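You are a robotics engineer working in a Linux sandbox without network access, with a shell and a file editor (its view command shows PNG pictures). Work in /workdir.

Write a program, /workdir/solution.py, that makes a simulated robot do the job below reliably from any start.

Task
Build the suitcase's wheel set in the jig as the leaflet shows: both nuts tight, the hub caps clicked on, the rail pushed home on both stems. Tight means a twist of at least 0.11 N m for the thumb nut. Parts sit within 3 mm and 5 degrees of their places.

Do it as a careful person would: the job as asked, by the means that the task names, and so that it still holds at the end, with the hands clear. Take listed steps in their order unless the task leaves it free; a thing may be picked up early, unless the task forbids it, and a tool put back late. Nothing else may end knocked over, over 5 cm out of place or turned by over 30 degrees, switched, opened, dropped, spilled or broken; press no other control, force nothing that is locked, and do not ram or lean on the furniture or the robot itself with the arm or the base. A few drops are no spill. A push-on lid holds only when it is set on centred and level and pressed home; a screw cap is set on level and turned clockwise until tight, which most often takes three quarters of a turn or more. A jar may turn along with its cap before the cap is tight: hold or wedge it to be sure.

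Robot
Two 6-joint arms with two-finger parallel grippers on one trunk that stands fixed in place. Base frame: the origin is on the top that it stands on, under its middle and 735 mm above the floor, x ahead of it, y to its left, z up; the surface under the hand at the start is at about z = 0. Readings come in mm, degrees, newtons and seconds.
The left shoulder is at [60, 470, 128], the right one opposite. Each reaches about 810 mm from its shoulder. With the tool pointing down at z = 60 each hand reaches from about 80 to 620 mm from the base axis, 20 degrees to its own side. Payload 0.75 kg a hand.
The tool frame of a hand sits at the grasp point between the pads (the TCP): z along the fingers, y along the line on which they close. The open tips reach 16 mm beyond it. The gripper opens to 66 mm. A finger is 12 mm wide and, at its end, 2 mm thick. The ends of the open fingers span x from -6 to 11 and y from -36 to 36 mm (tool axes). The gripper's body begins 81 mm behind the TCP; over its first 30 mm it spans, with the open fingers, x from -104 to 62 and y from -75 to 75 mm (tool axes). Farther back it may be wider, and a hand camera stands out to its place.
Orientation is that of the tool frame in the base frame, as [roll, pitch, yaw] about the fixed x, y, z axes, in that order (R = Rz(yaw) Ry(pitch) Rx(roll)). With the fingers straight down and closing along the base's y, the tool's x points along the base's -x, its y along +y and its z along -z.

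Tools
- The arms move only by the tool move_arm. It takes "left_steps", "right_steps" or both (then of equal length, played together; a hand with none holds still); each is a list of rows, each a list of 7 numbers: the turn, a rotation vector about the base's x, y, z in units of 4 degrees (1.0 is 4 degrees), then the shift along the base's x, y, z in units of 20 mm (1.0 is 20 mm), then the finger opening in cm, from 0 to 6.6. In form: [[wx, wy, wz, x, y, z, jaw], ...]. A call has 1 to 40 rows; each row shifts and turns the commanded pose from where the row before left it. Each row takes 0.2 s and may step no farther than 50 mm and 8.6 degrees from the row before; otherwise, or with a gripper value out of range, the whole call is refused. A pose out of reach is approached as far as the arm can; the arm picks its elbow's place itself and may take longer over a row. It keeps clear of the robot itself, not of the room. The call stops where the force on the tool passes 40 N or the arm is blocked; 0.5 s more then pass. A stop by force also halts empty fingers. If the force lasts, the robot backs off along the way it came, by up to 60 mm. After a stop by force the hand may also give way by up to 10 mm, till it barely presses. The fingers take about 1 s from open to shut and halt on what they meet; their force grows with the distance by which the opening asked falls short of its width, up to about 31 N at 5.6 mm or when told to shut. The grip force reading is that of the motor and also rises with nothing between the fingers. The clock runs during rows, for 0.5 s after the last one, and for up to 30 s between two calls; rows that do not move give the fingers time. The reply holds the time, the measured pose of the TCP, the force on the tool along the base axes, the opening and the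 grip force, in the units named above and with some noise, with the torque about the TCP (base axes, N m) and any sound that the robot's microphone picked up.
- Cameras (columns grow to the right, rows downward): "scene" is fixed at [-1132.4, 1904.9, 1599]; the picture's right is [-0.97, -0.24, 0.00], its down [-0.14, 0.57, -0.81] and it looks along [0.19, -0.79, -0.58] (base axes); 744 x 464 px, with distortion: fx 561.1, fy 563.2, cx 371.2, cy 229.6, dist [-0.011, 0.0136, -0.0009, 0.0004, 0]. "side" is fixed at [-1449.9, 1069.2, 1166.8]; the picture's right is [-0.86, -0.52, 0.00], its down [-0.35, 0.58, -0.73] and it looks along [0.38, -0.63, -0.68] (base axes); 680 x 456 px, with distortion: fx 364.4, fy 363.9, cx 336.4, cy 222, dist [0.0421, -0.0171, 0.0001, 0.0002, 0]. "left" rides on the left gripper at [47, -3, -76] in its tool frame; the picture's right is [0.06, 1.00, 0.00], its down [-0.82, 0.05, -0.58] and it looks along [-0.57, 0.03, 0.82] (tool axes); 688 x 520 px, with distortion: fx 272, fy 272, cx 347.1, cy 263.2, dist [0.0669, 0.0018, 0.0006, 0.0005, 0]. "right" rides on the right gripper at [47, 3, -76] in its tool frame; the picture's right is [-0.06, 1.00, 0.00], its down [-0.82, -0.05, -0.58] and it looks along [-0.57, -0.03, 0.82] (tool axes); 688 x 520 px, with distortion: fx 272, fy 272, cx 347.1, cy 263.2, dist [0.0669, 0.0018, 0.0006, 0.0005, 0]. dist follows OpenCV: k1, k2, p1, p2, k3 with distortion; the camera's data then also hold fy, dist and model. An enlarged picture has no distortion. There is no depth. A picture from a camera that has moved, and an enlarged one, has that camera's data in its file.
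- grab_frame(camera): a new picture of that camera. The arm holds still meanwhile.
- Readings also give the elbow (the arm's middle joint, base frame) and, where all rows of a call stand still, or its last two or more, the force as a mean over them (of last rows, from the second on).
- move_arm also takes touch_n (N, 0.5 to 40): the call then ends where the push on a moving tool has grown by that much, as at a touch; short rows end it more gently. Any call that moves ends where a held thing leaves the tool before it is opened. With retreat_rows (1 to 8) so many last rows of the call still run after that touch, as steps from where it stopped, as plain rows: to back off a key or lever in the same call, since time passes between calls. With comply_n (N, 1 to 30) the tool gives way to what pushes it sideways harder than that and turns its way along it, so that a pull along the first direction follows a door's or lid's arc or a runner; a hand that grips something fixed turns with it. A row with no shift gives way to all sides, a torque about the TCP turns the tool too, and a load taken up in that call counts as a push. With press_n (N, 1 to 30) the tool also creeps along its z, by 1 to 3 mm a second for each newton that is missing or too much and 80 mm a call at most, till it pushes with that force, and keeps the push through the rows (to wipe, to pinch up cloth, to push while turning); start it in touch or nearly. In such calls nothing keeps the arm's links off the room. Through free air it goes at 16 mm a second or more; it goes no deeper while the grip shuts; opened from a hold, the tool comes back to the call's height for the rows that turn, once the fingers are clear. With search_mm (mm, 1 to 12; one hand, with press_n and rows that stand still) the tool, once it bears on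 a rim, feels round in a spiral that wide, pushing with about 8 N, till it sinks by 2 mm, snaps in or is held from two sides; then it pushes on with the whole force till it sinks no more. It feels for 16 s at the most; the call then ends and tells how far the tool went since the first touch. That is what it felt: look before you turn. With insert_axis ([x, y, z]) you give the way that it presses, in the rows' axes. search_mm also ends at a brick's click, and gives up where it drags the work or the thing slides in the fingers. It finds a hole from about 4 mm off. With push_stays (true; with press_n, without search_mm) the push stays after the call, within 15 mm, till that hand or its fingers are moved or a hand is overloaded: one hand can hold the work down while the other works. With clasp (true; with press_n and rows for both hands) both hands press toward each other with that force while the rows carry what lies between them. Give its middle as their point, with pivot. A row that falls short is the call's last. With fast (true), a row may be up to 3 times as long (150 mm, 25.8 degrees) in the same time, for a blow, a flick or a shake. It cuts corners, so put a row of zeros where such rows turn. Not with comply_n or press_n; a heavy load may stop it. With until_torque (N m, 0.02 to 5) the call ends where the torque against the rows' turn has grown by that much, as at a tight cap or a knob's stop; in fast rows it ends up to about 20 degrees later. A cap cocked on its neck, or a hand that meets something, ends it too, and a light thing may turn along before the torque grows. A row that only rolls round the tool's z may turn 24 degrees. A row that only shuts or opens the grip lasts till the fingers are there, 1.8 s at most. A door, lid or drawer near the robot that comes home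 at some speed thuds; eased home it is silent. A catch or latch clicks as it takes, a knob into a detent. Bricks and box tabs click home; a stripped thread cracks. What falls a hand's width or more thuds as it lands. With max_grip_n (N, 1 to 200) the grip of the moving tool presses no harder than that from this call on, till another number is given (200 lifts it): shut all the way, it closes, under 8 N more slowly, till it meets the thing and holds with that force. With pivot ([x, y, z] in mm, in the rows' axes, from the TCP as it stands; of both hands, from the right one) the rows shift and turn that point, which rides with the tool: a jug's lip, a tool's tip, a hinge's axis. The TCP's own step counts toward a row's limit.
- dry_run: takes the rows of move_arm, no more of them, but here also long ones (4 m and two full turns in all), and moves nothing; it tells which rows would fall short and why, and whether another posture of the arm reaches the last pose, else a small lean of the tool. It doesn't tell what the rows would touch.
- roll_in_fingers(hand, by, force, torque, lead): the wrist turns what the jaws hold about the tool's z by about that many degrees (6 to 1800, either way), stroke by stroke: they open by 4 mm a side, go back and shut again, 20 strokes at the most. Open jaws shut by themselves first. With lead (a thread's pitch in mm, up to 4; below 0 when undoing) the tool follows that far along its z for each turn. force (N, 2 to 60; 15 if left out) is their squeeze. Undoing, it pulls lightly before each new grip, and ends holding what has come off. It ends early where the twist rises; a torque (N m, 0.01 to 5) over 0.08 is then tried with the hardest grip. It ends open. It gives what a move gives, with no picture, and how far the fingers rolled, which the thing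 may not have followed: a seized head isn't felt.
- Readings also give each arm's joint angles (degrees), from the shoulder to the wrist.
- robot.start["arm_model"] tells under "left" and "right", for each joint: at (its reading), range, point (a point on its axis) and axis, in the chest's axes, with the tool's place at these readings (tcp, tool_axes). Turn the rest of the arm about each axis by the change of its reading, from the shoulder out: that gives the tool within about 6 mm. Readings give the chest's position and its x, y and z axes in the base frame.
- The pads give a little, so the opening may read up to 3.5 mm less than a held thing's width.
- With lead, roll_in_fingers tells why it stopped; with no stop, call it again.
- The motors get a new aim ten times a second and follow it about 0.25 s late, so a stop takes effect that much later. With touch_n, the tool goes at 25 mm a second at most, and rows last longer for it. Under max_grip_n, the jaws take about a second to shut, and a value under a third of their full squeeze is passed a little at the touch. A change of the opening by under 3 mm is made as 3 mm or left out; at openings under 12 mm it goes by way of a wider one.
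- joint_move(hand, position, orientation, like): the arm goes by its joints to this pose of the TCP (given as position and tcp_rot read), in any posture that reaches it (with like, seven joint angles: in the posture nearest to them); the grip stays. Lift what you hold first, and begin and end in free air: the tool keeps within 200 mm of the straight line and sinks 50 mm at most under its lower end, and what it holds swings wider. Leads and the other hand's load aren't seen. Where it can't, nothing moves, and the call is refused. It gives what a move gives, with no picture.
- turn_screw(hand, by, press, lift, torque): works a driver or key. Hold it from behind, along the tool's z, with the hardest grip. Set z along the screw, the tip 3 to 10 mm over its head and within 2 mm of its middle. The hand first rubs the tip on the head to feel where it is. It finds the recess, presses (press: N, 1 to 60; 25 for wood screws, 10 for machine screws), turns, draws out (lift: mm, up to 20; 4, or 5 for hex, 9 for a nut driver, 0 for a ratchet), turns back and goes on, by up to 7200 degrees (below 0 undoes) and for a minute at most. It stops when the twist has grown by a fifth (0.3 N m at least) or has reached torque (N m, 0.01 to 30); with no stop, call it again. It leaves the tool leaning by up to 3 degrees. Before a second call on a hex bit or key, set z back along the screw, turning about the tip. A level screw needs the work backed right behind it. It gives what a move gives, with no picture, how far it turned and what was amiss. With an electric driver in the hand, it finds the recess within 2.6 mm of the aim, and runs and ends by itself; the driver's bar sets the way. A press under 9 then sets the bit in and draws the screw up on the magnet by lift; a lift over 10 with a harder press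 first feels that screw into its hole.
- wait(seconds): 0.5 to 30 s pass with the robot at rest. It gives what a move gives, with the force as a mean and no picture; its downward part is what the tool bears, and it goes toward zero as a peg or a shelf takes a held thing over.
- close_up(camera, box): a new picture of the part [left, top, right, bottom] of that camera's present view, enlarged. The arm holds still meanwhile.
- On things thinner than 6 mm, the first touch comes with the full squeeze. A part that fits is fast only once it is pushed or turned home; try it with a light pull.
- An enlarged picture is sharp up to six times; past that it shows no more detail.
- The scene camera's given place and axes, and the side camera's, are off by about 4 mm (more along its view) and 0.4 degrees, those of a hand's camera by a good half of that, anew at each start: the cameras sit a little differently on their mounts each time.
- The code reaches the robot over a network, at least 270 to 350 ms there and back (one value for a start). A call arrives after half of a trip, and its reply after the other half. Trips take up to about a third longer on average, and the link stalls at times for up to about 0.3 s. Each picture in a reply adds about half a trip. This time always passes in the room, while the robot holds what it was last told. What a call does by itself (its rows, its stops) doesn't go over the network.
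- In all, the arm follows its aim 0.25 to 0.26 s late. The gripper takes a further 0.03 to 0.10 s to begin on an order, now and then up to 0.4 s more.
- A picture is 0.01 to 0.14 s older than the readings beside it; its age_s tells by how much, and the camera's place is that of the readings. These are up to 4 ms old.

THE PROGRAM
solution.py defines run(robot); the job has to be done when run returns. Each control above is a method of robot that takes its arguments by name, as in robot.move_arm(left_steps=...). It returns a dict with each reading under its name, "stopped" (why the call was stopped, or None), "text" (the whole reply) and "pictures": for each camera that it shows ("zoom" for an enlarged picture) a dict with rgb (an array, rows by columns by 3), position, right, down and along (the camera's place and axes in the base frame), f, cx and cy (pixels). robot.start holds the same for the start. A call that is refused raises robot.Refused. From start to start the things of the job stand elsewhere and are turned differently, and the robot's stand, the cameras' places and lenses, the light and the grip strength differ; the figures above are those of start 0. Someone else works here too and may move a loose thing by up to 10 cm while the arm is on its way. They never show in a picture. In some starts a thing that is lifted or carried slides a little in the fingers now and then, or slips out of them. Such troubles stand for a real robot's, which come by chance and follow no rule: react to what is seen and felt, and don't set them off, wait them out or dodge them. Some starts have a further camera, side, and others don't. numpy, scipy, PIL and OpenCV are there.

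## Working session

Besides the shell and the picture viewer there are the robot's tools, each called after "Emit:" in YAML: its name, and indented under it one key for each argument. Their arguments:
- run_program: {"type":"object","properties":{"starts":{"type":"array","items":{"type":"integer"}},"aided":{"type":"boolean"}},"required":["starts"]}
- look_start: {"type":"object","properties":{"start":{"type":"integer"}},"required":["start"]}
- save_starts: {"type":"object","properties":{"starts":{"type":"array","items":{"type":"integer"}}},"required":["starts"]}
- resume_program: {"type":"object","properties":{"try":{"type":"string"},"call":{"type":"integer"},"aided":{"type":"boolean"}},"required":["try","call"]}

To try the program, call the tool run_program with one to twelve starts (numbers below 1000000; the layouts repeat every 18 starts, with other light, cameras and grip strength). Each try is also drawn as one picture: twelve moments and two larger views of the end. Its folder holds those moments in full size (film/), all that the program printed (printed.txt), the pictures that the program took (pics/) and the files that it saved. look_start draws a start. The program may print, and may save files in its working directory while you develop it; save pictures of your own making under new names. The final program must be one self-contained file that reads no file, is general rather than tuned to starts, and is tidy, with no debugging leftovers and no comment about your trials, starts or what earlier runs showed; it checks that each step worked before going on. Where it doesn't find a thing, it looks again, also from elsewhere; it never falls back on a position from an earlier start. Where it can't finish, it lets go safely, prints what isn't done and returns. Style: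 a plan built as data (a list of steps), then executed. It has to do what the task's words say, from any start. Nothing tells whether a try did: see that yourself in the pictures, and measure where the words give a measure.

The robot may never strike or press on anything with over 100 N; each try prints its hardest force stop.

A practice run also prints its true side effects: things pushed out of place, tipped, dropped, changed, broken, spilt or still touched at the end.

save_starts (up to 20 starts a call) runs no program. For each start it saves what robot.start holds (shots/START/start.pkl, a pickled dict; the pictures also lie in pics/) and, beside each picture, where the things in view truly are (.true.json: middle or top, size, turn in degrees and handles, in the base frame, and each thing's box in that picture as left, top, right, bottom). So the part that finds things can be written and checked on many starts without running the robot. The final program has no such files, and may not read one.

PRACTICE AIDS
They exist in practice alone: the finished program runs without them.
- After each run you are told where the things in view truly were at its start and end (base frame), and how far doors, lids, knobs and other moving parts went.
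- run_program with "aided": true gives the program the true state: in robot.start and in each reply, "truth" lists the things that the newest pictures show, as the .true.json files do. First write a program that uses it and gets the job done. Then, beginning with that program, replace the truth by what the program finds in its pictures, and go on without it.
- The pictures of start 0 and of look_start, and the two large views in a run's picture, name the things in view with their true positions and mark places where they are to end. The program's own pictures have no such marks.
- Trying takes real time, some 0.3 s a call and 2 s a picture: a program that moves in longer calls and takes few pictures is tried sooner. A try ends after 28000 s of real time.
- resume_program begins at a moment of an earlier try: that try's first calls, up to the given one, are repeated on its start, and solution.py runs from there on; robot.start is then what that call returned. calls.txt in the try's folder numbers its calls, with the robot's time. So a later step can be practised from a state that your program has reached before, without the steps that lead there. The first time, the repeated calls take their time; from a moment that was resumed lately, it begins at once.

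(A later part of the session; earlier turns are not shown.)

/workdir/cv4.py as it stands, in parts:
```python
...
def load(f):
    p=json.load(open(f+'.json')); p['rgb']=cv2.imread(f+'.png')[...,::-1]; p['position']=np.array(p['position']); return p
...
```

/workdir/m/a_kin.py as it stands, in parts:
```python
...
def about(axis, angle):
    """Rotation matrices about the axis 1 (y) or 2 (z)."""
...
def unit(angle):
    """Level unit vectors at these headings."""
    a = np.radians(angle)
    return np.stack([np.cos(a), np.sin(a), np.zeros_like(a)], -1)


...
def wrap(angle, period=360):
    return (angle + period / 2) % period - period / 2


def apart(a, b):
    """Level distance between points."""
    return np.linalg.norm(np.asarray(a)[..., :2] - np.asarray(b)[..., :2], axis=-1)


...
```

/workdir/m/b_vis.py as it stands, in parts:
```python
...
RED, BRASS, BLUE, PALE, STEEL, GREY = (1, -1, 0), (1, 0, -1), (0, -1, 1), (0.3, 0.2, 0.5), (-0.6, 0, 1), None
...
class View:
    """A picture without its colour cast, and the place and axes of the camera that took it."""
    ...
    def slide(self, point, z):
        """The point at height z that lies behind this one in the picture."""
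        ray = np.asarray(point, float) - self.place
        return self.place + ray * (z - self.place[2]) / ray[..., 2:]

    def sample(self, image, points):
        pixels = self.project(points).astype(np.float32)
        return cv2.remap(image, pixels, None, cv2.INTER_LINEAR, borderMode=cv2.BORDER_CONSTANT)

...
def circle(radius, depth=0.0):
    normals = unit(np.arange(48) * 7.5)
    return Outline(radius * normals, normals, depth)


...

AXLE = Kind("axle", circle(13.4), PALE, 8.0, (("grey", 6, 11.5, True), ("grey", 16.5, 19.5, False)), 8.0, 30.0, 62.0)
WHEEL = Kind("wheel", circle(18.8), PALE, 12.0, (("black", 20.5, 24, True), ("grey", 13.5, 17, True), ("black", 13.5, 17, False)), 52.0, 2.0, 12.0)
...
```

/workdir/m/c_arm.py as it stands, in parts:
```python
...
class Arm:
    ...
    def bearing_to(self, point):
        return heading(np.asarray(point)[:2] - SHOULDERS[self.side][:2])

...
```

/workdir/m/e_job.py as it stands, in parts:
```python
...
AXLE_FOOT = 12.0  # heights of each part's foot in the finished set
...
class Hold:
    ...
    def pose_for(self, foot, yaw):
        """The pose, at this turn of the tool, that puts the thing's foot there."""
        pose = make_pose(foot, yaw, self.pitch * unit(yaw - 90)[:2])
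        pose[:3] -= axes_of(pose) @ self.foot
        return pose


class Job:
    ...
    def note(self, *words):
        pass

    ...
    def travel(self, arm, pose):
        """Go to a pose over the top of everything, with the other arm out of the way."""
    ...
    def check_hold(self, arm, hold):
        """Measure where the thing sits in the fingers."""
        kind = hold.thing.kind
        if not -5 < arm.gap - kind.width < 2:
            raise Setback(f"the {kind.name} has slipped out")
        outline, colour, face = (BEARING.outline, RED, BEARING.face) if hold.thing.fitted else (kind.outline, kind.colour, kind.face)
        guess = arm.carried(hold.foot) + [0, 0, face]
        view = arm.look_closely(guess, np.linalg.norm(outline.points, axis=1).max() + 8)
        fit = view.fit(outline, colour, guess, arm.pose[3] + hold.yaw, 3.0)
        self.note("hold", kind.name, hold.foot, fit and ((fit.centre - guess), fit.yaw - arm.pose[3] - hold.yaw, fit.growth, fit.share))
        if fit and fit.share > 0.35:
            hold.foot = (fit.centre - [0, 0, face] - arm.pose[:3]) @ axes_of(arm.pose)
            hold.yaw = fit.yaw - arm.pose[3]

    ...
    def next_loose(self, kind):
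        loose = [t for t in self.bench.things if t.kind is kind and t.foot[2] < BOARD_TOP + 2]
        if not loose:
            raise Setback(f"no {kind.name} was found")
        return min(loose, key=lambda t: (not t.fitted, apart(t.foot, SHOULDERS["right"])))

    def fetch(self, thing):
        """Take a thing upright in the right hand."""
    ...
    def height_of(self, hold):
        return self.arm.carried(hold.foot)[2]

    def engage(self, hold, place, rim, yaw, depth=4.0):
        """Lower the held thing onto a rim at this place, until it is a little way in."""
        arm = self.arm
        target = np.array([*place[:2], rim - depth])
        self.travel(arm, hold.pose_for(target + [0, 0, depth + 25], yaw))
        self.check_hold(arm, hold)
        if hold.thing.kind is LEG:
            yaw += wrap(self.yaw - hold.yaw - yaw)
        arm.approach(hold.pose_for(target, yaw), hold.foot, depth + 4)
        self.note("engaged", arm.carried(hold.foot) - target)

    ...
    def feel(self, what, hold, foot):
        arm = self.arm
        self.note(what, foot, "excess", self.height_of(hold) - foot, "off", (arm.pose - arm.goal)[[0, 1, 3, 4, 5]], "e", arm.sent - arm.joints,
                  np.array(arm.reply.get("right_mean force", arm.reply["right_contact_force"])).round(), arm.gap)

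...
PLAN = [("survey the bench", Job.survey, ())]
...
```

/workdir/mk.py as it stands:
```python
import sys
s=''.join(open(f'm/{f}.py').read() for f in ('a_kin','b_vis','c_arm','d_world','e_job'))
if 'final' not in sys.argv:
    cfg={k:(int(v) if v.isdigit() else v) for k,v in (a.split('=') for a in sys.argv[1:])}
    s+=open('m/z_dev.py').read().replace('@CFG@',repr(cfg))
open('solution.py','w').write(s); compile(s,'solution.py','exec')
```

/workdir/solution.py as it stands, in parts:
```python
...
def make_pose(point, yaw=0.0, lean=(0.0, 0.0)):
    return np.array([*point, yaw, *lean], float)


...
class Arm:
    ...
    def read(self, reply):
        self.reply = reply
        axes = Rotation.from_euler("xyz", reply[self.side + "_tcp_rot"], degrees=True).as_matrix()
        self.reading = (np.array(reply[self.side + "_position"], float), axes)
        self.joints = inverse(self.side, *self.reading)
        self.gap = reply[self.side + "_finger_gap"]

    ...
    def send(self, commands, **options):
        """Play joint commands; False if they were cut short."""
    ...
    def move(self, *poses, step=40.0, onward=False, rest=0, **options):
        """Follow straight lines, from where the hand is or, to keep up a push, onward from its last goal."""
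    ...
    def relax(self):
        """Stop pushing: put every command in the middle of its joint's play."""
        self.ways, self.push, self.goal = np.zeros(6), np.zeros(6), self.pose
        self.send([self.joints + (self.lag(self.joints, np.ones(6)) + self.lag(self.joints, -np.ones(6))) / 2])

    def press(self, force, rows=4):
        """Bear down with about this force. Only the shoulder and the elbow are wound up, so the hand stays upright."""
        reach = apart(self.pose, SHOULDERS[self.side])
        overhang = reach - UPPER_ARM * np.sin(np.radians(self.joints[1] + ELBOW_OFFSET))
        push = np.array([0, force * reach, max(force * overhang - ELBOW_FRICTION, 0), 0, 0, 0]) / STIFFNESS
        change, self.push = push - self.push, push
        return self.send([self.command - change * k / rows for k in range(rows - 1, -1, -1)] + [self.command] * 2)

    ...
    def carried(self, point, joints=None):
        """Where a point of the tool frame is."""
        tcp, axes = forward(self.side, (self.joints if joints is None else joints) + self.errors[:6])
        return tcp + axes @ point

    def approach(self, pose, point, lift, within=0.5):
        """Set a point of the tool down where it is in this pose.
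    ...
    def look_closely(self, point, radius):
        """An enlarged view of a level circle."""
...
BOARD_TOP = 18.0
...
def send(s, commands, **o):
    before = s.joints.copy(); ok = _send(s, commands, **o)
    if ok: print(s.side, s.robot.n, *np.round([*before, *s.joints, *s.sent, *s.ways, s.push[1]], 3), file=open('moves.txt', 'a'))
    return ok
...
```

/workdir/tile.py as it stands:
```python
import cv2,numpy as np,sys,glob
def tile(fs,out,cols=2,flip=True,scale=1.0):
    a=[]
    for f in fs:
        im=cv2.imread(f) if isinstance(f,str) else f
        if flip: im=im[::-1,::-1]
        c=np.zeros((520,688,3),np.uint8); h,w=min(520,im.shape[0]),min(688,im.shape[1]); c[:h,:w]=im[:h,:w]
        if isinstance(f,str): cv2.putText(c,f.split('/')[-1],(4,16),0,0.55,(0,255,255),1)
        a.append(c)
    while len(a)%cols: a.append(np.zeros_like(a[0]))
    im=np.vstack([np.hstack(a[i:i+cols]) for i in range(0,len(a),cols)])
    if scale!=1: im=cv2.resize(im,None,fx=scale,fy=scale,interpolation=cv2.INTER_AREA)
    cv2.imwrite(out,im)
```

Emit:
run_program:
  starts: [0]
  aided: true

```text
start 0: the program ran to its end; ended at 220 s after 105 calls; force stops 0; side effects: none; picture: runs/014_start0/film.png
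truly, at the start (base frame, mm): wheel axle middle [218.0, -242.0, 31.0], turned -92.0 degrees; wheel bearing middle [515.0, 189.0, 7.0], turned -99.0 degrees; suitcase wheel middle [609.0, 58.0, 6.0], turned 13.0 degrees; wheel bearing middle [273.0, 148.0, 7.0], turned -6.0 degrees; suitcase wheel middle [147.0, -38.0, 6.0], turned -86.0 degrees; castor leg middle [363.0, 32.0, 7.0], turned -95.0 degrees; wheel washer middle [428.0, -366.0, 20.0], turned -103.0 degrees; wheel axle middle [541.0, -476.0, 31.0], turned 143.0 degrees; wheel bearing middle [455.0, -194.0, 7.0], turned 115.0 degrees; suitcase wheel middle [227.0, 38.0, 6.0], turned 140.0 degrees; suitcase wheel middle [467.0, -89.0, 6.0], turned -60.0 degrees; castor leg middle [127.0, 65.0, 7.0], turned 6.0 degrees; wheel washer middle [414.0, -426.0, 20.0], turned -103.0 degrees; castor rail middle [110.0, -256.0, 22.0], turned 77.0 degrees; thumb nut middle [302.0, -342.0, 5.0], turned 116.0 degrees; hub cap middle [467.0, -493.0, 6.0], turned 48.0 degrees
truly, at the end (base frame, mm): wheel axle middle [354.0, -251.0, 33.0], turned -66.0 degrees; wheel bearing middle [515.0, 189.0, 7.0], turned -99.0 degrees; suitcase wheel middle [609.0, 58.0, 6.0], turned 13.0 degrees; wheel bearing middle [273.0, 148.0, 7.0], turned -6.0 degrees; suitcase wheel middle [147.0, -38.0, 6.0], turned -86.0 degrees; castor leg middle [363.0, 32.0, 7.0], turned -95.0 degrees; wheel washer middle [428.0, -366.0, 20.0], turned -103.0 degrees; wheel bearing middle [455.0, -194.0, 7.0], turned 115.0 degrees; suitcase wheel middle [227.0, 38.0, 6.0], turned 140.0 degrees; wheel bearing middle [459.0, 11.0, 7.0], turned -26.0 degrees; suitcase wheel middle [467.0, -89.0, 6.0], turned -60.0 degrees; castor leg middle [127.0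, 65.0, 7.0], turned 6.0 degrees; wheel washer middle [414.0, -426.0, 20.0], turned -103.0 degrees; castor rail middle [110.0, -256.0, 22.0], turned 77.0 degrees; thumb nut middle [302.0, -342.0, 5.0], turned 116.0 degrees; hub cap middle [467.0, -493.0, 6.0], turned 48.0 degrees
FAILED 1 axle 1 in its pocket AttributeError("'NoneType' object has no attribute 'centre'")
```

```bash
cd /workdir; cut -c1-220 runs/014_start0/log.txt | head -40; rm -f v/a.png; python -c "
from tile import tile
import glob
tile(sorted(glob.glob('runs/014_start0/pics/*zoom.png')),'v/a.png',3,scale=0.6)"
```

```text
== 0 survey the bench (call 0, t 0, cpu 0)
31 calibrated left 39 0.03 [ 0. 0.11 -0.03 1.89 0.54 -0.1 1.13 0.76 -2.12 -0.13 0.1 ]
80 calibrated right 93 0.07 [ 0.11 0.05 -0.5 2.1 3.41 -2.32 2.77 1.28 -3.73 -0.15 -0.09]
80 aligned [-0.98 -1.16] 147
80 jig [ 328.32 -175.1 18. ] -0.47 ((axle 211.00 -241.00) (axle 533.00 -478.00) (wheel 222.00 38.00) (wheel 142.00 -36.00) (wheel 461.00 -90.00) (wheel 604.00 55.00) (bearing 454.00 10.00) (bearing 269.00 148.00) (bearin
== 1 axle 1 in its pocket (call 81, t 172, cpu 43)
81 grasp axle right 0.00 [56.56 0. 0. ]
84 sight axle [ 211.09 -241.16 0. ] 0.54 0.12 0.83
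89 at grasp [ 0.11 0.7 1.21 -0.08 0.48 -0.19]
90 gap 6.80 [ 0.02 0.6 0.42 -0.08 0.4 -0.13]
    truth axle[218,-242,31]z[0.0,62.0]t0
91 hold axle [ 0.84 -0. 46.42] ([ 0.13 -0.3 0. ] -0.00 0.04 0.54)
    truth axle[376,-245,72]z[41.0,103.0]t1
94 hold axle [ 0.86 -0.16 46.44] ([-0.93 -0.08 0. ] 0.00 0.16 0.44)
96 engaged [1.29 0.56 3.59]
98 sunk 14.50 excess 4.89 off [ 0.62 0.38 0.08 0.36 -0.68] e [-0.02 1.14 0.05 0.04 -0.14 0.02] [-3. -2. 18.] 6.50
99 stirred 12.00 excess 3.64 off [ 0.44 0.1 -0.72 0.25 -0.38] e [ 0.04 0.68 -0.09 -0.06 0.17 -0.67] [ 1. 1. 17.] 6.50
100 stirred 12.00 excess 1.61 off [ 0.48 0.37 -0.64 0.3 -0.47] e [-0. 0.51 -0.3 -0.04 0.64 -0.64] [-0. 0. 13.] 6.80
    truth axle[354,-251,33]z[9.0,57.0]t73
105 view axle ([1.03 0.57 0. ] -0.00 0.11 0.29)
FAILED Traceback (most recent call last):
  File "solution.py", line 1274, in run
    job.attempt(action, arguments) if hasattr(job, 'attempt') else action(job, *arguments)
                                                                   ~~~~~~^^^^^^^^^^^^^^^^^
  File "solution.py", line 1124, in seat_axle
    self.stations[station, :2] = fit.centre[:2]
                                 ^^^^^^^^^^
AttributeError: 'NoneType' object has no attribute 'centre'
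```

View /workdir/v/a.png

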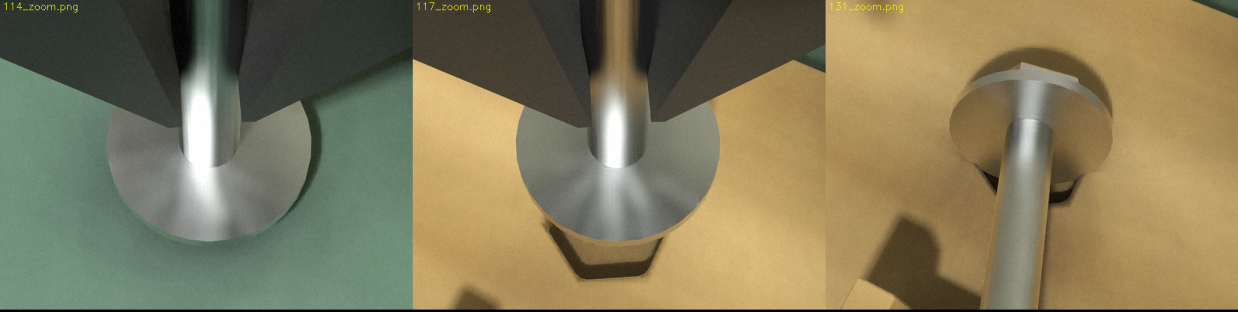

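```bash
cd /workdir; python - <<'E'
s=open('mk.py').read()
s=s.replace("open('solution.py','w')","    if 'exp' in cfg: s+='\\n'+open(cfg['exp']).read()\nopen('solution.py','w')")
open('mk.py','w').write(s)
s=open('m/b_vis.py').read()
s=s.replace("(\"grey\", 16.5, 19.5, False)), 8.0, 30.0, 62.0)","(\"grey\", 16.5, 19.5, False)), 8.0, 7.5, 62.0)")
open('m/b_vis.py','w').write(s)
s=open('m/e_job.py').read()
s=s.replace("def engage(self, hold, place, rim, yaw, depth=4.0):","def engage(self, hold, place, rim, yaw, depth=1.0):")
s=s.replace("arm.approach(hold.pose_for(target, yaw), hold.foot, depth + 4)","arm.approach(hold.pose_for(target, yaw), hold.foot, depth + 5)")
s=s.replace('''self.note("hold", kind.name, hold.foot, fit''','''self.note("hold", kind.name, hold.foot, "z", guess[2] - face, fit''')
open('m/e_job.py','w').write(s)
E
cat > x/e1.py <<'E'
def exp(self):
    arm = self.arm
    for st in (0, 1):
        self.travel(arm, make_pose(self.stations[st] + [38, 0, 60], 0))
        v = arm.look_closely(self.stations[st] + [0, 0, 18], 16); pickle.dump((v.rgb, v.f, v.middle, v.place, v.axes, self.stations[st], self.yaw), open(f'pocket{st}.pkl', 'wb'))
    hold = self.fetch(self.next_loose(AXLE))
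    for k, d in enumerate([(0, 0), (0.8, 0), (-0.8, 0), (0, 0.8), (0, -0.8), (1.6, 0), (-1.6, 0), (0, 1.6), (0, -1.6), (0, 0)]):
        place = self.stations[0] + [*d, 0]
        self.engage(hold, place, BOARD_TOP, self.yaw + 30 + 25 * (k % 2), depth=0.5)
        arm.press(5); self.feel(f'trial {d}', hold, AXLE_FOOT)
        for i in range(3):
            if self.height_of(hold) < AXLE_FOOT + 3: break
            arm.send([arm.command + [0, 0, 0, 0, 0, 2.2 * j] for j in range(1, 11)])
            self.note('twisted', arm.carried(hold.foot) - self.stations[0])
        arm.relax()
        arm.move(arm.pose + [0, 0, 25, 0, 0, 0], step=5)
PLAN[1:] = [('exp', exp, ())]
E
python mk.py resume=runs/014_start0/state1.pkl.gz exp=x/e1.py
```

```text
(no output)
```

Emit:
resume_program:
  try: "014_start0"
  call: 81
  aided: true

```text
start 0: the program ran to its end; ended at 469 s after 165 calls; force stops 1, the hardest at 40 N; side effects: wheel axle0 is still touched; picture: runs/015_start0/film.png
truly, at the start (base frame, mm): wheel axle middle [218.0, -242.0, 31.0], turned -92.0 degrees; wheel bearing middle [515.0, 189.0, 7.0], turned -99.0 degrees; suitcase wheel middle [609.0, 58.0, 6.0], turned 13.0 degrees; wheel bearing middle [273.0, 148.0, 7.0], turned -6.0 degrees; suitcase wheel middle [147.0, -38.0, 6.0], turned -86.0 degrees; castor leg middle [363.0, 32.0, 7.0], turned -95.0 degrees; wheel washer middle [428.0, -366.0, 20.0], turned -103.0 degrees; wheel axle middle [541.0, -476.0, 31.0], turned 143.0 degrees; wheel bearing middle [455.0, -194.0, 7.0], turned 115.0 degrees; suitcase wheel middle [227.0, 38.0, 6.0], turned 140.0 degrees; suitcase wheel middle [467.0, -89.0, 6.0], turned -60.0 degrees; castor leg middle [127.0, 65.0, 7.0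], turned 6.0 degrees; wheel washer middle [414.0, -426.0, 20.0], turned -103.0 degrees; castor rail middle [110.0, -256.0, 22.0], turned 77.0 degrees; thumb nut middle [302.0, -342.0, 5.0], turned 116.0 degrees; hub cap middle [467.0, -493.0, 6.0], turned 48.0 degrees
truly, at the end (base frame, mm): wheel axle middle [381.0, -240.0, 73.0], turned -60.0 degrees; wheel bearing middle [515.0, 189.0, 7.0], turned -99.0 degrees; suitcase wheel middle [609.0, 58.0, 6.0], turned 13.0 degrees; suitcase wheel middle [147.0, -38.0, 6.0], turned -86.0 degrees; castor leg middle [363.0, 32.0, 7.0], turned -95.0 degrees; suitcase wheel middle [227.0, 38.0, 6.0], turned 140.0 degrees; suitcase wheel middle [467.0, -89.0, 6.0], turned -60.0 degrees; castor leg middle [127.0, 65.0, 7.0], turned 6.0 degrees; wheel washer middle [414.0, -426.0, 20.0], turned -103.0 degrees; castor rail middle [110.0, -256.0, 22.0], turned 77.0 degrees; thumb nut middle [302.0, -342.0, 5.0], turned 116.0 degrees; hub cap middle [467.0, -493.0, 6.0], turned 48.0 degrees; thumb nut middle [464.0, -250.0, 5.0], turned 112.0 degrees; hub cap middle [279.0, -466.0, 6.0], turned -3.0 degrees; washer rest middle [421.0, -396.0, 13.0], turned -103.0 degrees; wheel set leaflet middle [619.0, -203.0, 133.0], turned -90.0 degrees
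DONE
```

```bash
cd /workdir; cut -c1-200 runs/015_start0/log.txt | head -80; rm -f v/a.png; cat > pk.py <<'E'
import pickle,sys,numpy as np,cv2
exec(open('m/a_kin.py').read()); exec(open('m/b_vis.py').read())
ims=[]
for st in (0,1):
    rgb,f,mid,place,axes,S,yaw=pickle.load(open(f'{sys.argv[1]}/pocket{st}.pkl','rb'))
    v=View(dict(rgb=rgb,f=f,cx=mid[0],cy=mid[1]),[0,0],place,axes)
    g=(np.mgrid[300:-300:-1,300:-300:-1].transpose(1,2,0))/20.
    P=np.concatenate([g,np.zeros((600,600,1))],-1)@about(2,yaw).T+S+[0,0,18]
    im=np.clip(v.sample(v.rgb,P)*1.2,0,255).astype(np.uint8)[...,::-1].copy()
    for k in range(-14,15,2):
        cv2.line(im,(300+20*k,295),(300+20*k,305),(255,0,0)); cv2.line(im,(295,300+20*k),(305,300+20*k),(255,0,0))
    ims.append(im); print(place-S)
cv2.imwrite('v/a.png',np.hstack(ims))
E
python pk.py runs/015_start0
```

```text
== 1 exp (call 81, t 0, cpu 0)
    truth
    truth wheel[467,-89,6]z[0.0,12.0]t0
87 grasp axle right 0.00 [56.56 0. 0. ]
90 sight axle [ 210.98 -241.23 0. ] 0.66 0.08 0.77
95 at grasp [-0.58 1.75 1.05 0.09 0.61 -0.18]
96 gap 6.80 [-0.47 1.75 1.04 0.09 0.7 -0.24]
    truth axle[217,-241,31]z[0.0,62.0]t0
97 hold axle [ 1.5 -0. 24.51] z 0.00 ([-0.44 -0.45 0. ] 0.00 -0.12 0.60)
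    truth axle[379,-244,72]z[41.0,103.0]t0
100 hold axle [ 1.91 0.12 24.03] z 42.80 ([ 0.06 -0.87 0. ] -0.00 0.07 0.31)
104 engaged [0.07 0.69 1.56]
105 trial (0, 0) 12.00 excess 6.95 off [ 0.18 0.14 0.08 0.05 -0.37] e [ 0.02 0.83 -0.07 -0.07 0. -0.07] [-2. -1. 14.] 6.50
106 twisted [-0.29 1.58 18.66]
107 twisted [-0.25 2.35 18.74]
108 twisted [-0.03 2.98 18.77]
    truth axle[377,-243,73]z[42.0,104.0]t1
113 hold axle [ 1.91 0.12 24.03] z 43.40 ([-0.29 0.44 0. ] -0.00 -0.07 0.46)
115 engaged [ 0.51 -0.2 1.56]
116 trial (0.8, 0) 12.00 excess 6.86 off [ 0.33 -0.13 0.09 0.35 -0.42] e [-0.02 0.95 -0.16 0.08 0.11 -0.1 ] [-3. -1. 16.] 6.50
117 twisted [ 1.54 1.59 19.06]
118 twisted [ 1.98 2.05 18.94]
119 twisted [ 3.01 3.04 18.82]
    truth axle[376,-244,71]z[39.0,102.0]t1
124 hold axle [ 1.9 0.39 23.84] z 41.36 ([-0.04 0.22 0. ] 0.00 0.02 0.52)
133 engaged [ 1.15 -0.5 2.12]
134 trial (-0.8, 0) 12.00 excess 7.46 off [ 0.8 0.49 0.01 0.47 -0.32] e [ 0.04 0.89 -0.2 0.16 0.19 -0.17] [-6. -4. 13.] 6.50
135 twisted [ 0.13 1.32 19.19]
136 twisted [ 0.38 1.92 19.23]
137 twisted [ 1.1 1.63 19.14]
    truth axle[377,-243,72]z[40.0,103.0]t2
142 hold axle [ 1.93 0.65 23.27] z 42.89 ([-0.44 -0.24 0. ] -0.00 -0.14 0.54)
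146 engaged [1.67 0.74 2.3 ]
147 trial (0, 0.8) 12.00 excess 7.72 off [ 1.19 0.51 -0.01 0.44 -0.5 ] e [ 0. 0.94 -0.11 0.12 0.21 -0.38] [-3. -3. 12.] 6.50
148 twisted [ 1.02 2.29 19.65]
149 twisted [ 0.23 2.84 19.79]
150 twisted [ 0.56 3.96 19.84]
    truth axle[378,-246,73]z[42.0,104.0]t1
155 hold axle [ 2.3 0.48 22.91] z 44.40 ([-0.28 -0.83 0. ] -0.00 -0.07 0.38)
163 engaged [ 1.15 -0.06 2.43]
164 trial (0, -0.8) 12.00 excess 7.74 off [ 1.09 0.99 -0.1 0.44 -0.51] e [-0.01 0.91 -0.31 0.38 0.18 -1.02] [-0. 0. 16.] 6.50
165 twisted [ 1.21 0.64 19.77]
166 twisted [ 1.06 1.35 19.62]
  #167 move_arm: stopped in row 10 (right hand): the force on the tool passed its limit at 40 N (the readings are from after the stop); the commanded pose is now the measured one
167 twisted [ 1.93 1.42 20.16]
    truth axle[380,-244,72]z[41.0,104.0]t2
173 hold axle [ 2.91 -0.12 22.9 ] z 44.24 ([-0.26 0.55 0. ] 0.00 -0.09 0.44)
177 engaged [1.32 0.83 3.74]
178 trial (1.6, 0) 12.00 excess 8.96 off [ 1.15 1.12 -0.1 0.34 -0.49] e [ 0.08 0.98 0.16 0.15 -0.26 -0.03] [-6. -4. 14.] 6.50
179 twisted [ 3.73 2.89 21.19]
180 twisted [ 3.56 3.76 21.02]
181 twisted [ 3.63 4.93 21.07]
    truth axle[376,-244,71]z[39.0,102.0]t1
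186 hold axle [ 2.87 0.52 21.8 ] z 43.61 ([0.07 0.09 0. ] 0.00 -0.12 0.48)
188 engaged [0.95 0.55 3.97]
189 trial (-1.6, 0) 12.00 excess 9.40 off [ 1.01 0.52 0.01 0.45 -0.38] e [ 0.18 1.08 0.17 0.18 -0.34 -0.06] [-5. -4. 16.] 6.80
190 twisted [-0.45 0.95 21.26]
191 twisted [ 0.01 2.12 21.21]
192 twisted [ 0.44 4.21 21.44]
    truth axle[379,-243,69]z[38.0,100.0]t0
197 hold axle [ 2.99 0.69 21.13] z 42.95 ([-0.06 0.06 0. ] -0.00 0.06 0.56)
206 engaged [2. 0.57 5.03]
207 trial (0, 1.6) 12.00 excess 10.64 off [ 0.87 1.12 -0.2 0.59 -0.61] e [ 0.25 1.32 0.35 0.29 -0.45 -0.29] [-7. -7. 18.] 6.50
208 twisted [ 2.59 4.57 22.49]
209 twisted [ 2.47 6.05 22.45]
210 twisted [ 2.92 7.21 22.48]
    truth axle[379,-245,69]z[38.0,100.0]t1
215 hold axle [ 3.25 0.88 20.09] z 43.49 ([-0.04 -0.57 0. ] 0.00 0.04 0.50)
222 engaged [2.06 0.93 5.88]
223 trial (0, -1.6) 12.00 excess 11.29 off [ 1.25 1.22 -0.2 0.65 -0.79] e [ 0.32 1.43 0.49 0.16 -0.59 -0.36] [-3. -4. 21.] 6.80
224 twisted [ 2.77 1.42 23.49]
225 twisted [ 3.43 2.41 23.44]
226 twisted [ 4.54 2.68 23.35]
    truth axle[379,-243,68]z[37.0,99.0]t1
231 hold axle [ 3.6 0.33 19.23] z 43.07 ([-0.82 -0.3 0. ] -0.00 -0.17 0.46)
240 engaged [ 1.15 -0.73 6.26]
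241 trial (0, 0) 12.00 excess 11.76 off [ 1.61 1.03 -0.09 0.86 -0.74] e [ 0.17 1.5 0.66 0.23 -0.43 -0.39] [-3. -2. 24.] 6.50
242 twisted [ 2.12 1.53 23.77]
243 twisted [ 1.93 3.02 23.64]
244 twisted [ 2.19 4.48 23.56]
[-12.36748475   3.13187714 138.45426822]
[-11.64509097   3.99184376 136.34719866]
```

View /workdir/v/a.png

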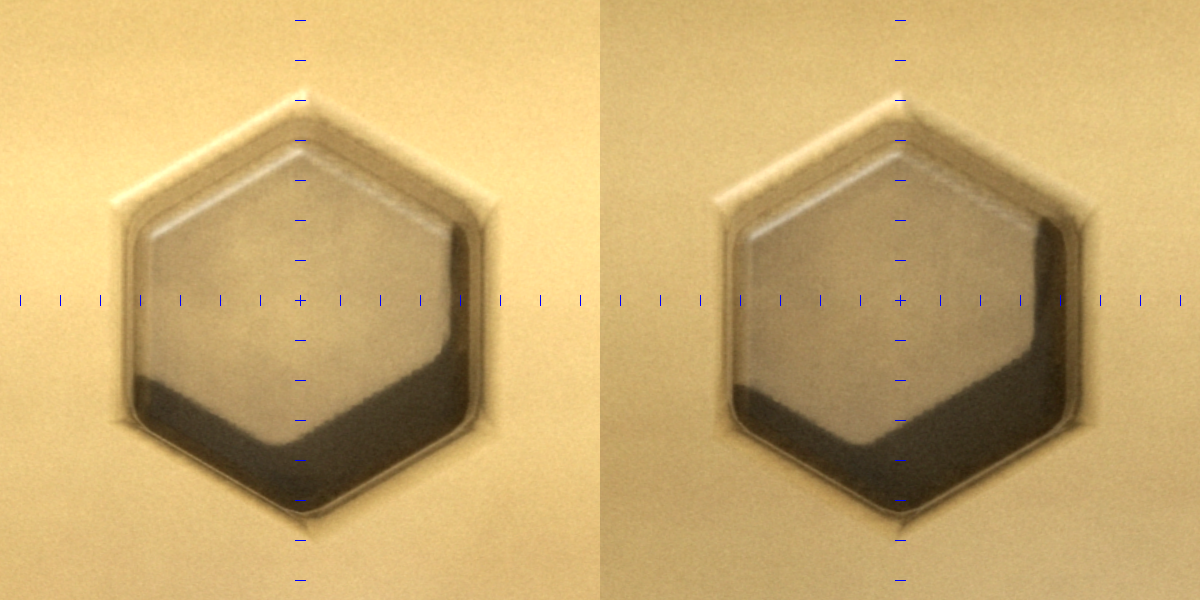

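```bash
cd /workdir; cat > mv.py <<'E'
import sys,numpy as np
np.set_printoptions(precision=2,suppress=True,linewidth=200)
a,b=int(sys.argv[2]),int(sys.argv[3]); prev=None
for l in open(sys.argv[1]+'/moves.txt'):
    w=l.split(); n=int(w[1]); v=np.array(w[2:],float); q0,q,c,ways=v[:6],v[6:12],v[12:18],v[18:24]
    f=lambda x:' '.join(f'{t:6.2f}' for t in x)
    if a<=n<=b and prev is not None: print(n,'dc',f(np.clip(c-prev,-99,99)),'| dq',f(np.clip(q-q0,-99,99)),'| e',f(c-q))
    prev=c
E
python mv.py runs/015_start0 91 134
```

```text
91 dc  -0.03   0.84   1.19   0.00  -2.03   0.42 | dq   0.08   0.81   1.14   0.01  -1.81  -0.05 | e   0.21   0.04   0.03  -0.17  -0.32   0.68
92 dc   0.04   6.77   5.48   0.00 -13.29  -0.02 | dq  -0.08   6.90   5.20   0.11 -13.20   0.30 | e   0.34  -0.09   0.31  -0.28  -0.40   0.36
93 dc   0.00   0.00   0.00   0.63   0.84   0.00 | dq   0.08  -0.07   0.32   0.42   0.04  -0.03 | e   0.26  -0.02  -0.01  -0.07   0.40   0.39
94 dc   0.00   0.00   0.00  -0.43  -0.99   0.00 | dq   0.24   0.18  -0.06  -0.74  -0.40   0.49 | e   0.02  -0.20   0.05   0.24  -0.20  -0.10
95 dc   0.00   1.00   0.00   0.00   0.00   0.00 | dq   0.04   0.63   0.08   0.45  -0.22  -0.38 | e  -0.02   0.18  -0.03  -0.20   0.02   0.28
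96 dc   0.00   0.00   0.00   0.00   0.00   0.00 | dq  -0.02  -0.05   0.06  -0.00  -0.12  -0.01 | e  -0.01   0.22  -0.09  -0.20   0.14   0.29
98 dc   0.00 -14.87 -13.85   0.00  25.99   0.00 | dq  -0.18 -13.10 -13.15  -0.04  26.04  -0.26 | e   0.22  -1.60  -0.86  -0.24   0.18   0.62
99 dc -20.66  27.18 -13.13  -0.29 -11.84   6.70 | dq -20.56  25.73 -14.10  -0.49 -11.52   7.11 | e   0.12  -0.14   0.12  -0.04  -0.13   0.20
101 dc   0.26   1.64   2.02   0.00  -4.48   0.00 | dq   0.21   1.69   1.86  -0.00  -4.02   0.03 | e   0.20  -0.20   0.20  -0.10  -0.45   0.23
102 dc   0.00   0.00   0.00   0.47   0.00   0.00 | dq   0.07   0.11   0.12   0.36  -0.17   0.06 | e   0.13  -0.31   0.08   0.01  -0.27   0.16
103 dc   0.00   0.00   0.00  -0.45   0.00   0.00 | dq   0.01   0.02   0.03  -0.15  -0.13   0.10 | e   0.12  -0.33   0.05  -0.29  -0.15   0.06
104 dc   0.00   0.79   0.00   0.00   0.00   0.00 | dq  -0.02   0.23   0.14   0.03  -0.18  -0.03 | e   0.14   0.23  -0.09  -0.32   0.03   0.09
105 dc   0.00   0.64   0.00   0.00   0.00   0.00 | dq   0.11   0.04  -0.03  -0.25   0.02   0.17 | e   0.02   0.83  -0.07  -0.07   0.00  -0.07
106 dc   0.00   0.00   0.00   0.00   0.00  22.00 | dq   0.00   0.03   0.03   0.10  -0.05  21.08 | e   0.02   0.80  -0.09  -0.17   0.05   0.84
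107 dc   0.00   0.00   0.00   0.00   0.00  22.00 | dq   0.07  -0.04   0.05  -0.13  -0.05  22.19 | e  -0.05   0.85  -0.14  -0.04   0.11   0.65
108 dc   0.00   0.00   0.00   0.00   0.00  22.00 | dq   0.01   0.02  -0.03  -0.00   0.07  22.20 | e  -0.06   0.83  -0.11  -0.03   0.04   0.45
109 dc   0.06  -1.92  -0.32   0.03  -0.04  -0.45 | dq   0.02   0.00  -0.08  -0.06   0.18   0.36 | e  -0.02  -1.09  -0.35   0.06  -0.18  -0.36
110 dc   0.00  -3.30  -2.51   0.00   4.84   0.00 | dq   0.01  -2.19  -1.93   0.02   4.00  -0.04 | e  -0.04  -2.20  -0.94   0.04   0.66  -0.31
111 dc   0.00  -5.57  -8.41   0.00  13.67   0.00 | dq   0.10  -5.40  -8.56   0.03  14.32  -0.22 | e  -0.14  -2.36  -0.78   0.01   0.00  -0.09
112 dc  -0.45   7.84   9.04   0.57 -13.90 -91.16 | dq  -0.49   5.55   8.12   0.45 -13.43 -90.69 | e  -0.09  -0.07   0.14   0.12  -0.47  -0.56
114 dc   0.00   1.67   2.01   0.00  -4.50  -0.08 | dq  -0.06   1.74   2.03   0.02  -4.64  -0.42 | e  -0.09  -0.19   0.16   0.13  -0.34  -0.28
115 dc   0.00   0.86   0.00   0.00   0.00   0.00 | dq  -0.05   0.32   0.32   0.04  -0.42  -0.07 | e  -0.03   0.34  -0.16   0.09   0.08  -0.21
116 dc   0.00   0.64   0.00   0.00   0.00   0.00 | dq  -0.01   0.03  -0.00   0.01  -0.03  -0.12 | e  -0.02   0.95  -0.16   0.08   0.11  -0.09
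117 dc   0.00   0.00   0.00   0.00   0.00  22.00 | dq   0.03   0.10  -0.19   0.14  -0.00  21.71 | e  -0.05   0.86   0.03  -0.05   0.11   0.20
118 dc   0.00   0.00   0.00   0.00   0.00  22.00 | dq   0.00   0.01   0.02  -0.17  -0.11  22.04 | e  -0.05   0.85   0.01   0.12   0.23   0.15
119 dc   0.00   0.00   0.00   0.00   0.00  22.00 | dq  -0.01   0.06  -0.06  -0.08  -0.15  21.78 | e  -0.05   0.78   0.08   0.20   0.38   0.37
120 dc   0.05  -1.88  -0.50  -0.20  -0.38  -0.37 | dq   0.01  -0.03  -0.03  -0.03   0.06   0.33 | e  -0.01  -1.07  -0.40   0.03  -0.06  -0.33
121 dc   0.00  -3.32  -2.46   0.00   4.71   0.00 | dq   0.04  -2.04  -1.96   0.02   4.22   0.02 | e  -0.05  -2.35  -0.90   0.01   0.43  -0.35
122 dc   0.00  -5.51  -8.49   0.00  14.03   0.00 | dq   0.08  -5.74  -8.23   0.06  14.28  -0.06 | e  -0.13  -2.11  -1.15  -0.05   0.18  -0.29
123 dc   0.39   7.32   9.79  -0.42 -14.03 -40.31 | dq   0.26   5.41   8.75  -0.71 -13.96 -39.94 | e  -0.00  -0.20  -0.11   0.23   0.11  -0.66
125 dc  -0.30   1.71   2.06   0.23  -4.59   0.06 | dq  -0.18   1.69   1.78   0.17  -4.13  -0.15 | e  -0.13  -0.26   0.14   0.32  -0.27  -0.48
126 dc   0.00   0.00   0.00   0.05   0.00   0.00 | dq  -0.02   0.01   0.08  -0.00  -0.09  -0.01 | e  -0.11  -0.27   0.07   0.37  -0.18  -0.47
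127 dc   0.00   0.00   0.00   0.03   0.00   0.00 | dq  -0.04   0.04  -0.03   0.02   0.08  -0.06 | e  -0.07  -0.31   0.09   0.38  -0.26  -0.41
128 dc   0.00   0.00   0.00   0.09   0.00   0.00 | dq  -0.00   0.02   0.06  -0.00  -0.08   0.00 | e  -0.06  -0.33   0.03   0.47  -0.18  -0.41
129 dc   0.00   0.00   0.00   0.01   0.00   0.00 | dq   0.04  -0.03   0.09  -0.01  -0.06   0.04 | e  -0.10  -0.30  -0.06   0.48  -0.12  -0.46
130 dc   0.00   0.00   0.00  -0.08   0.00   0.00 | dq   0.01  -0.01   0.07  -0.00  -0.05   0.01 | e  -0.11  -0.29  -0.12   0.40  -0.07  -0.46
131 dc   0.00   0.00   0.00  -0.01   0.00   0.00 | dq  -0.01   0.05  -0.04   0.02   0.08  -0.03 | e  -0.10  -0.34  -0.09   0.37  -0.15  -0.44
132 dc   0.00   0.00   0.00   0.02   0.00   0.00 | dq  -0.02   0.04   0.02   0.00  -0.07  -0.02 | e  -0.08  -0.38  -0.11   0.39  -0.08  -0.42
133 dc   0.00   0.68   0.00   0.00   0.00   0.00 | dq   0.00  -0.00   0.13  -0.06  -0.32   0.14 | e  -0.08   0.30  -0.24   0.45   0.24  -0.57
134 dc   0.00   0.64   0.00   0.00   0.00   0.00 | dq  -0.12   0.05  -0.05   0.29   0.05  -0.39 | e   0.04   0.89  -0.20   0.16   0.19  -0.17
```

```bash
cd /workdir; cat > x/e2.py <<'E'
def exp(self):
    arm = self.arm; k = 0
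    for t in [t for t in self.bench.things if t.kind is AXLE]:
        b = arm.bearing_to(t.foot)
        for turn, back, z in ((0, 180, 95), (40, 180, 95), (-20, 110, 60)):
            arm.opening = 66
            self.travel(arm, make_pose(t.foot - back * unit(b + turn) + [0, 0, z], b + turn))
            v = arm.look_closely(t.foot + [0, 0, 4], 18); pickle.dump((v.rgb, v.f, v.middle, v.place, v.axes, t.foot, 0), open(f'hex{k}.pkl', 'wb')); k += 1
PLAN[1:] = [('exp', exp, ())]
E
python mk.py resume=runs/014_start0/state1.pkl.gz exp=x/e2.py
```

```text
(no output)
```

Emit:
resume_program:
  try: "014_start0"
  call: 81

```text
start 0: the program ran to its end; ended at 177 s after 2 calls; force stops 0; side effects: none; picture: runs/016_start0/film.png
truly, at the start (base frame, mm): wheel axle middle [218.0, -242.0, 31.0], turned -92.0 degrees; wheel bearing middle [515.0, 189.0, 7.0], turned -99.0 degrees; suitcase wheel middle [609.0, 58.0, 6.0], turned 13.0 degrees; wheel bearing middle [273.0, 148.0, 7.0], turned -6.0 degrees; suitcase wheel middle [147.0, -38.0, 6.0], turned -86.0 degrees; castor leg middle [363.0, 32.0, 7.0], turned -95.0 degrees; wheel washer middle [428.0, -366.0, 20.0], turned -103.0 degrees; wheel axle middle [541.0, -476.0, 31.0], turned 143.0 degrees; wheel bearing middle [455.0, -194.0, 7.0], turned 115.0 degrees; suitcase wheel middle [227.0, 38.0, 6.0], turned 140.0 degrees; suitcase wheel middle [467.0, -89.0, 6.0], turned -60.0 degrees; castor leg middle [127.0, 65.0, 7.0], turned 6.0 degrees; wheel washer middle [414.0, -426.0, 20.0], turned -103.0 degrees; castor rail middle [110.0, -256.0, 22.0], turned 77.0 degrees; thumb nut middle [302.0, -342.0, 5.0], turned 116.0 degrees; hub cap middle [467.0, -493.0, 6.0], turned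 48.0 degrees
truly, at the end (base frame, mm): wheel axle middle [218.0, -242.0, 31.0], turned -92.0 degrees; wheel bearing middle [515.0, 189.0, 7.0], turned -99.0 degrees; suitcase wheel middle [609.0, 58.0, 6.0], turned 13.0 degrees; wheel bearing middle [273.0, 148.0, 7.0], turned -6.0 degrees; suitcase wheel middle [147.0, -38.0, 6.0], turned -86.0 degrees; castor leg middle [363.0, 32.0, 7.0], turned -95.0 degrees; wheel washer middle [428.0, -366.0, 20.0], turned -103.0 degrees; wheel axle middle [541.0, -476.0, 31.0], turned 143.0 degrees; wheel bearing middle [455.0, -194.0, 7.0], turned 115.0 degrees; suitcase wheel middle [227.0, 38.0, 6.0], turned 140.0 degrees; wheel bearing middle [459.0, 11.0, 7.0], turned -26.0 degrees; suitcase wheel middle [467.0, -89.0, 6.0], turned -60.0 degrees; castor leg middle [127.0, 65.0, 7.0], turned 6.0 degrees; wheel washer middle [414.0, -426.0, 20.0], turned -103.0 degrees; castor rail middle [110.0, -256.0, 22.0], turned 77.0 degrees; thumb nut middle [302.0, -342.0, 5.0], turned 116.0 degrees
FAILED 1 exp Setback('the arm was stopped on its way')
```

```bash
cd /workdir; cat > x/e2.py <<'E'
def exp(self):
    arm = self.arm; k = 0
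    for t, views in zip([t for t in self.bench.things if t.kind is AXLE], (((140, 180, 95), (170, 180, 95), (160, 120, 70)), ((0, 180, 95), (-40, 180, 95), (-20, 120, 70)))):
        for yaw, back, z in views:
            arm.opening = 66
            self.travel(arm, make_pose(t.foot - back * unit(yaw) + [0, 0, z], yaw))
            v = arm.look_closely(t.foot + [0, 0, 4], 18); pickle.dump((v.rgb, v.f, v.middle, v.place, v.axes, t.foot, 0), open(f'hex{k}.pkl', 'wb')); k += 1
PLAN[1:] = [('exp', exp, ())]
E
python mk.py resume=runs/014_start0/state1.pkl.gz exp=x/e2.py
```

```text
(no output)
```

Emit:
resume_program:
  try: "014_start0"
  call: 81

```text
start 0: the program ran to its end; ended at 207 s after 18 calls; force stops 0; side effects: none; picture: runs/017_start0/film.png
truly, at the start (base frame, mm): wheel axle middle [218.0, -242.0, 31.0], turned -92.0 degrees; wheel bearing middle [515.0, 189.0, 7.0], turned -99.0 degrees; suitcase wheel middle [609.0, 58.0, 6.0], turned 13.0 degrees; wheel bearing middle [273.0, 148.0, 7.0], turned -6.0 degrees; suitcase wheel middle [147.0, -38.0, 6.0], turned -86.0 degrees; castor leg middle [363.0, 32.0, 7.0], turned -95.0 degrees; wheel washer middle [428.0, -366.0, 20.0], turned -103.0 degrees; wheel axle middle [541.0, -476.0, 31.0], turned 143.0 degrees; wheel bearing middle [455.0, -194.0, 7.0], turned 115.0 degrees; suitcase wheel middle [227.0, 38.0, 6.0], turned 140.0 degrees; suitcase wheel middle [467.0, -89.0, 6.0], turned -60.0 degrees; castor leg middle [127.0, 65.0, 7.0], turned 6.0 degrees; wheel washer middle [414.0, -426.0, 20.0], turned -103.0 degrees; castor rail middle [110.0, -256.0, 22.0], turned 77.0 degrees; thumb nut middle [302.0, -342.0, 5.0], turned 116.0 degrees; hub cap middle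 [467.0, -493.0, 6.0], turned 48.0 degrees
truly, at the end (base frame, mm): wheel axle middle [218.0, -242.0, 31.0], turned -92.0 degrees; wheel bearing middle [515.0, 189.0, 7.0], turned -99.0 degrees; suitcase wheel middle [609.0, 58.0, 6.0], turned 13.0 degrees; wheel bearing middle [273.0, 148.0, 7.0], turned -6.0 degrees; suitcase wheel middle [147.0, -38.0, 6.0], turned -86.0 degrees; castor leg middle [363.0, 32.0, 7.0], turned -95.0 degrees; wheel washer middle [428.0, -366.0, 20.0], turned -103.0 degrees; wheel axle middle [541.0, -476.0, 31.0], turned 143.0 degrees; suitcase wheel middle [227.0, 38.0, 6.0], turned 140.0 degrees; suitcase wheel middle [467.0, -89.0, 6.0], turned -60.0 degrees; castor leg middle [127.0, 65.0, 7.0], turned 6.0 degrees; wheel washer middle [414.0, -426.0, 20.0], turned -103.0 degrees; castor rail middle [110.0, -256.0, 22.0], turned 77.0 degrees; hub cap middle [467.0, -493.0, 6.0], turned 48.0 degrees; thumb nut middle [464.0, -250.0, 5.0], turned 112.0 degrees; hub cap middle [279.0, -466.0, 6.0], turned -3.0 degrees
DONE
```

```bash
cd /workdir; rm -f v/a.png; python -c "
from tile import tile
import glob,cv2
tile([cv2.resize(cv2.imread(f)[130:390,172:516],None,fx=2,fy=2,interpolation=cv2.INTER_CUBIC) for f in sorted(glob.glob('runs/017_start0/pics/*zoom.png'))],'v/a.png',3,scale=0.6)"
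```

```text
(no output)
```

View /workdir/v/a.png

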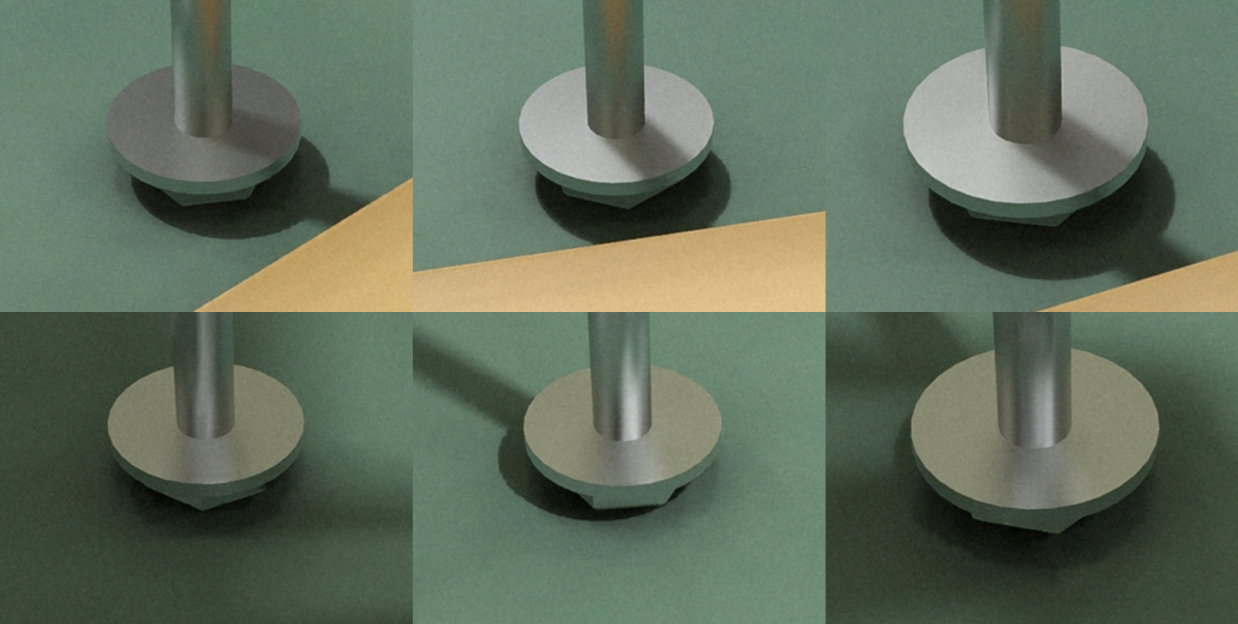

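```bash
cd /workdir; cat > hx.py <<'E'
import pickle,sys,numpy as np,cv2
exec(open('m/a_kin.py').read()); exec(open('m/b_vis.py').read())
np.set_printoptions(precision=2,suppress=True,linewidth=200)
for k in range(6):
    rgb,f,mid,place,axes,S,yaw=pickle.load(open(f'runs/017_start0/hex{k}.pkl','rb'))
    v=View(dict(rgb=rgb,f=f,cx=mid[0],cy=mid[1]),[0,0],place,axes)
    fit=v.fit(circle(13.4),GREY,S+[0,0,8],0,4.0)
    foot=fit.centre-[0,0,8]
    light=np.log(cv2.GaussianBlur(v.rgb.sum(2),(0,0),1.5)+10)
    flange=v.slide(foot+[0,0,6],0)
    res={}
    for ap in np.arange(7,9.3,0.25):
      for th in range(60):
        n=unit(th+30+60*np.arange(6))[:,None]; t=unit(th+120+60*np.arange(6))[:,None]
        P=(foot+ap*n+t*np.linspace(-0.55,0.55,15)[:,None]*ap); N=np.broadcast_to(n,P.shape)
        vis=(apart(P-0.5*N,flange)>13.4*place[2]/(place[2]-6)+0.3)&(np.sum((place-P)*N,-1)>0)
        d=v.sample(light,P-0.4*N)-v.sample(light,P+0.4*N)
        res[ap,th]=d[vis].sum()
    b=max(res,key=res.get); row=np.array([res[b[0],t] for t in range(60)])
    print(k,fit.centre-S,round(fit.growth,2),round(fit.share,2),b,round(res[b],2),'second',row[abs(wrap(np.arange(60)-b[1],60))>12].max().round(2))
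E
python hx.py
```

```text
0 [-0.12 -0.24  8.  ] 0.03 0.88 (np.float64(7.75), 58) 16.03 second 10.94
1 [-0.07 -0.37  8.  ] 0.14 0.92 (np.float64(8.0), 54) 21.21 second 11.11
2 [-0.44 -0.45  8.  ] 0.13 0.9 (np.float64(7.75), 58) 16.18 second 7.3
3 [ 3.39 -0.23  8.  ] 0.4 0.92 (np.float64(8.0), 53) 27.5 second 16.38
4 [ 0.65 -1.96  8.  ] 0.3 0.9 (np.float64(8.0), 52) 25.26 second 16.98
5 [ 1.9  -1.26  8.  ] 0.36 0.9 (np.float64(8.0), 54) 24.25 second 10.61
```

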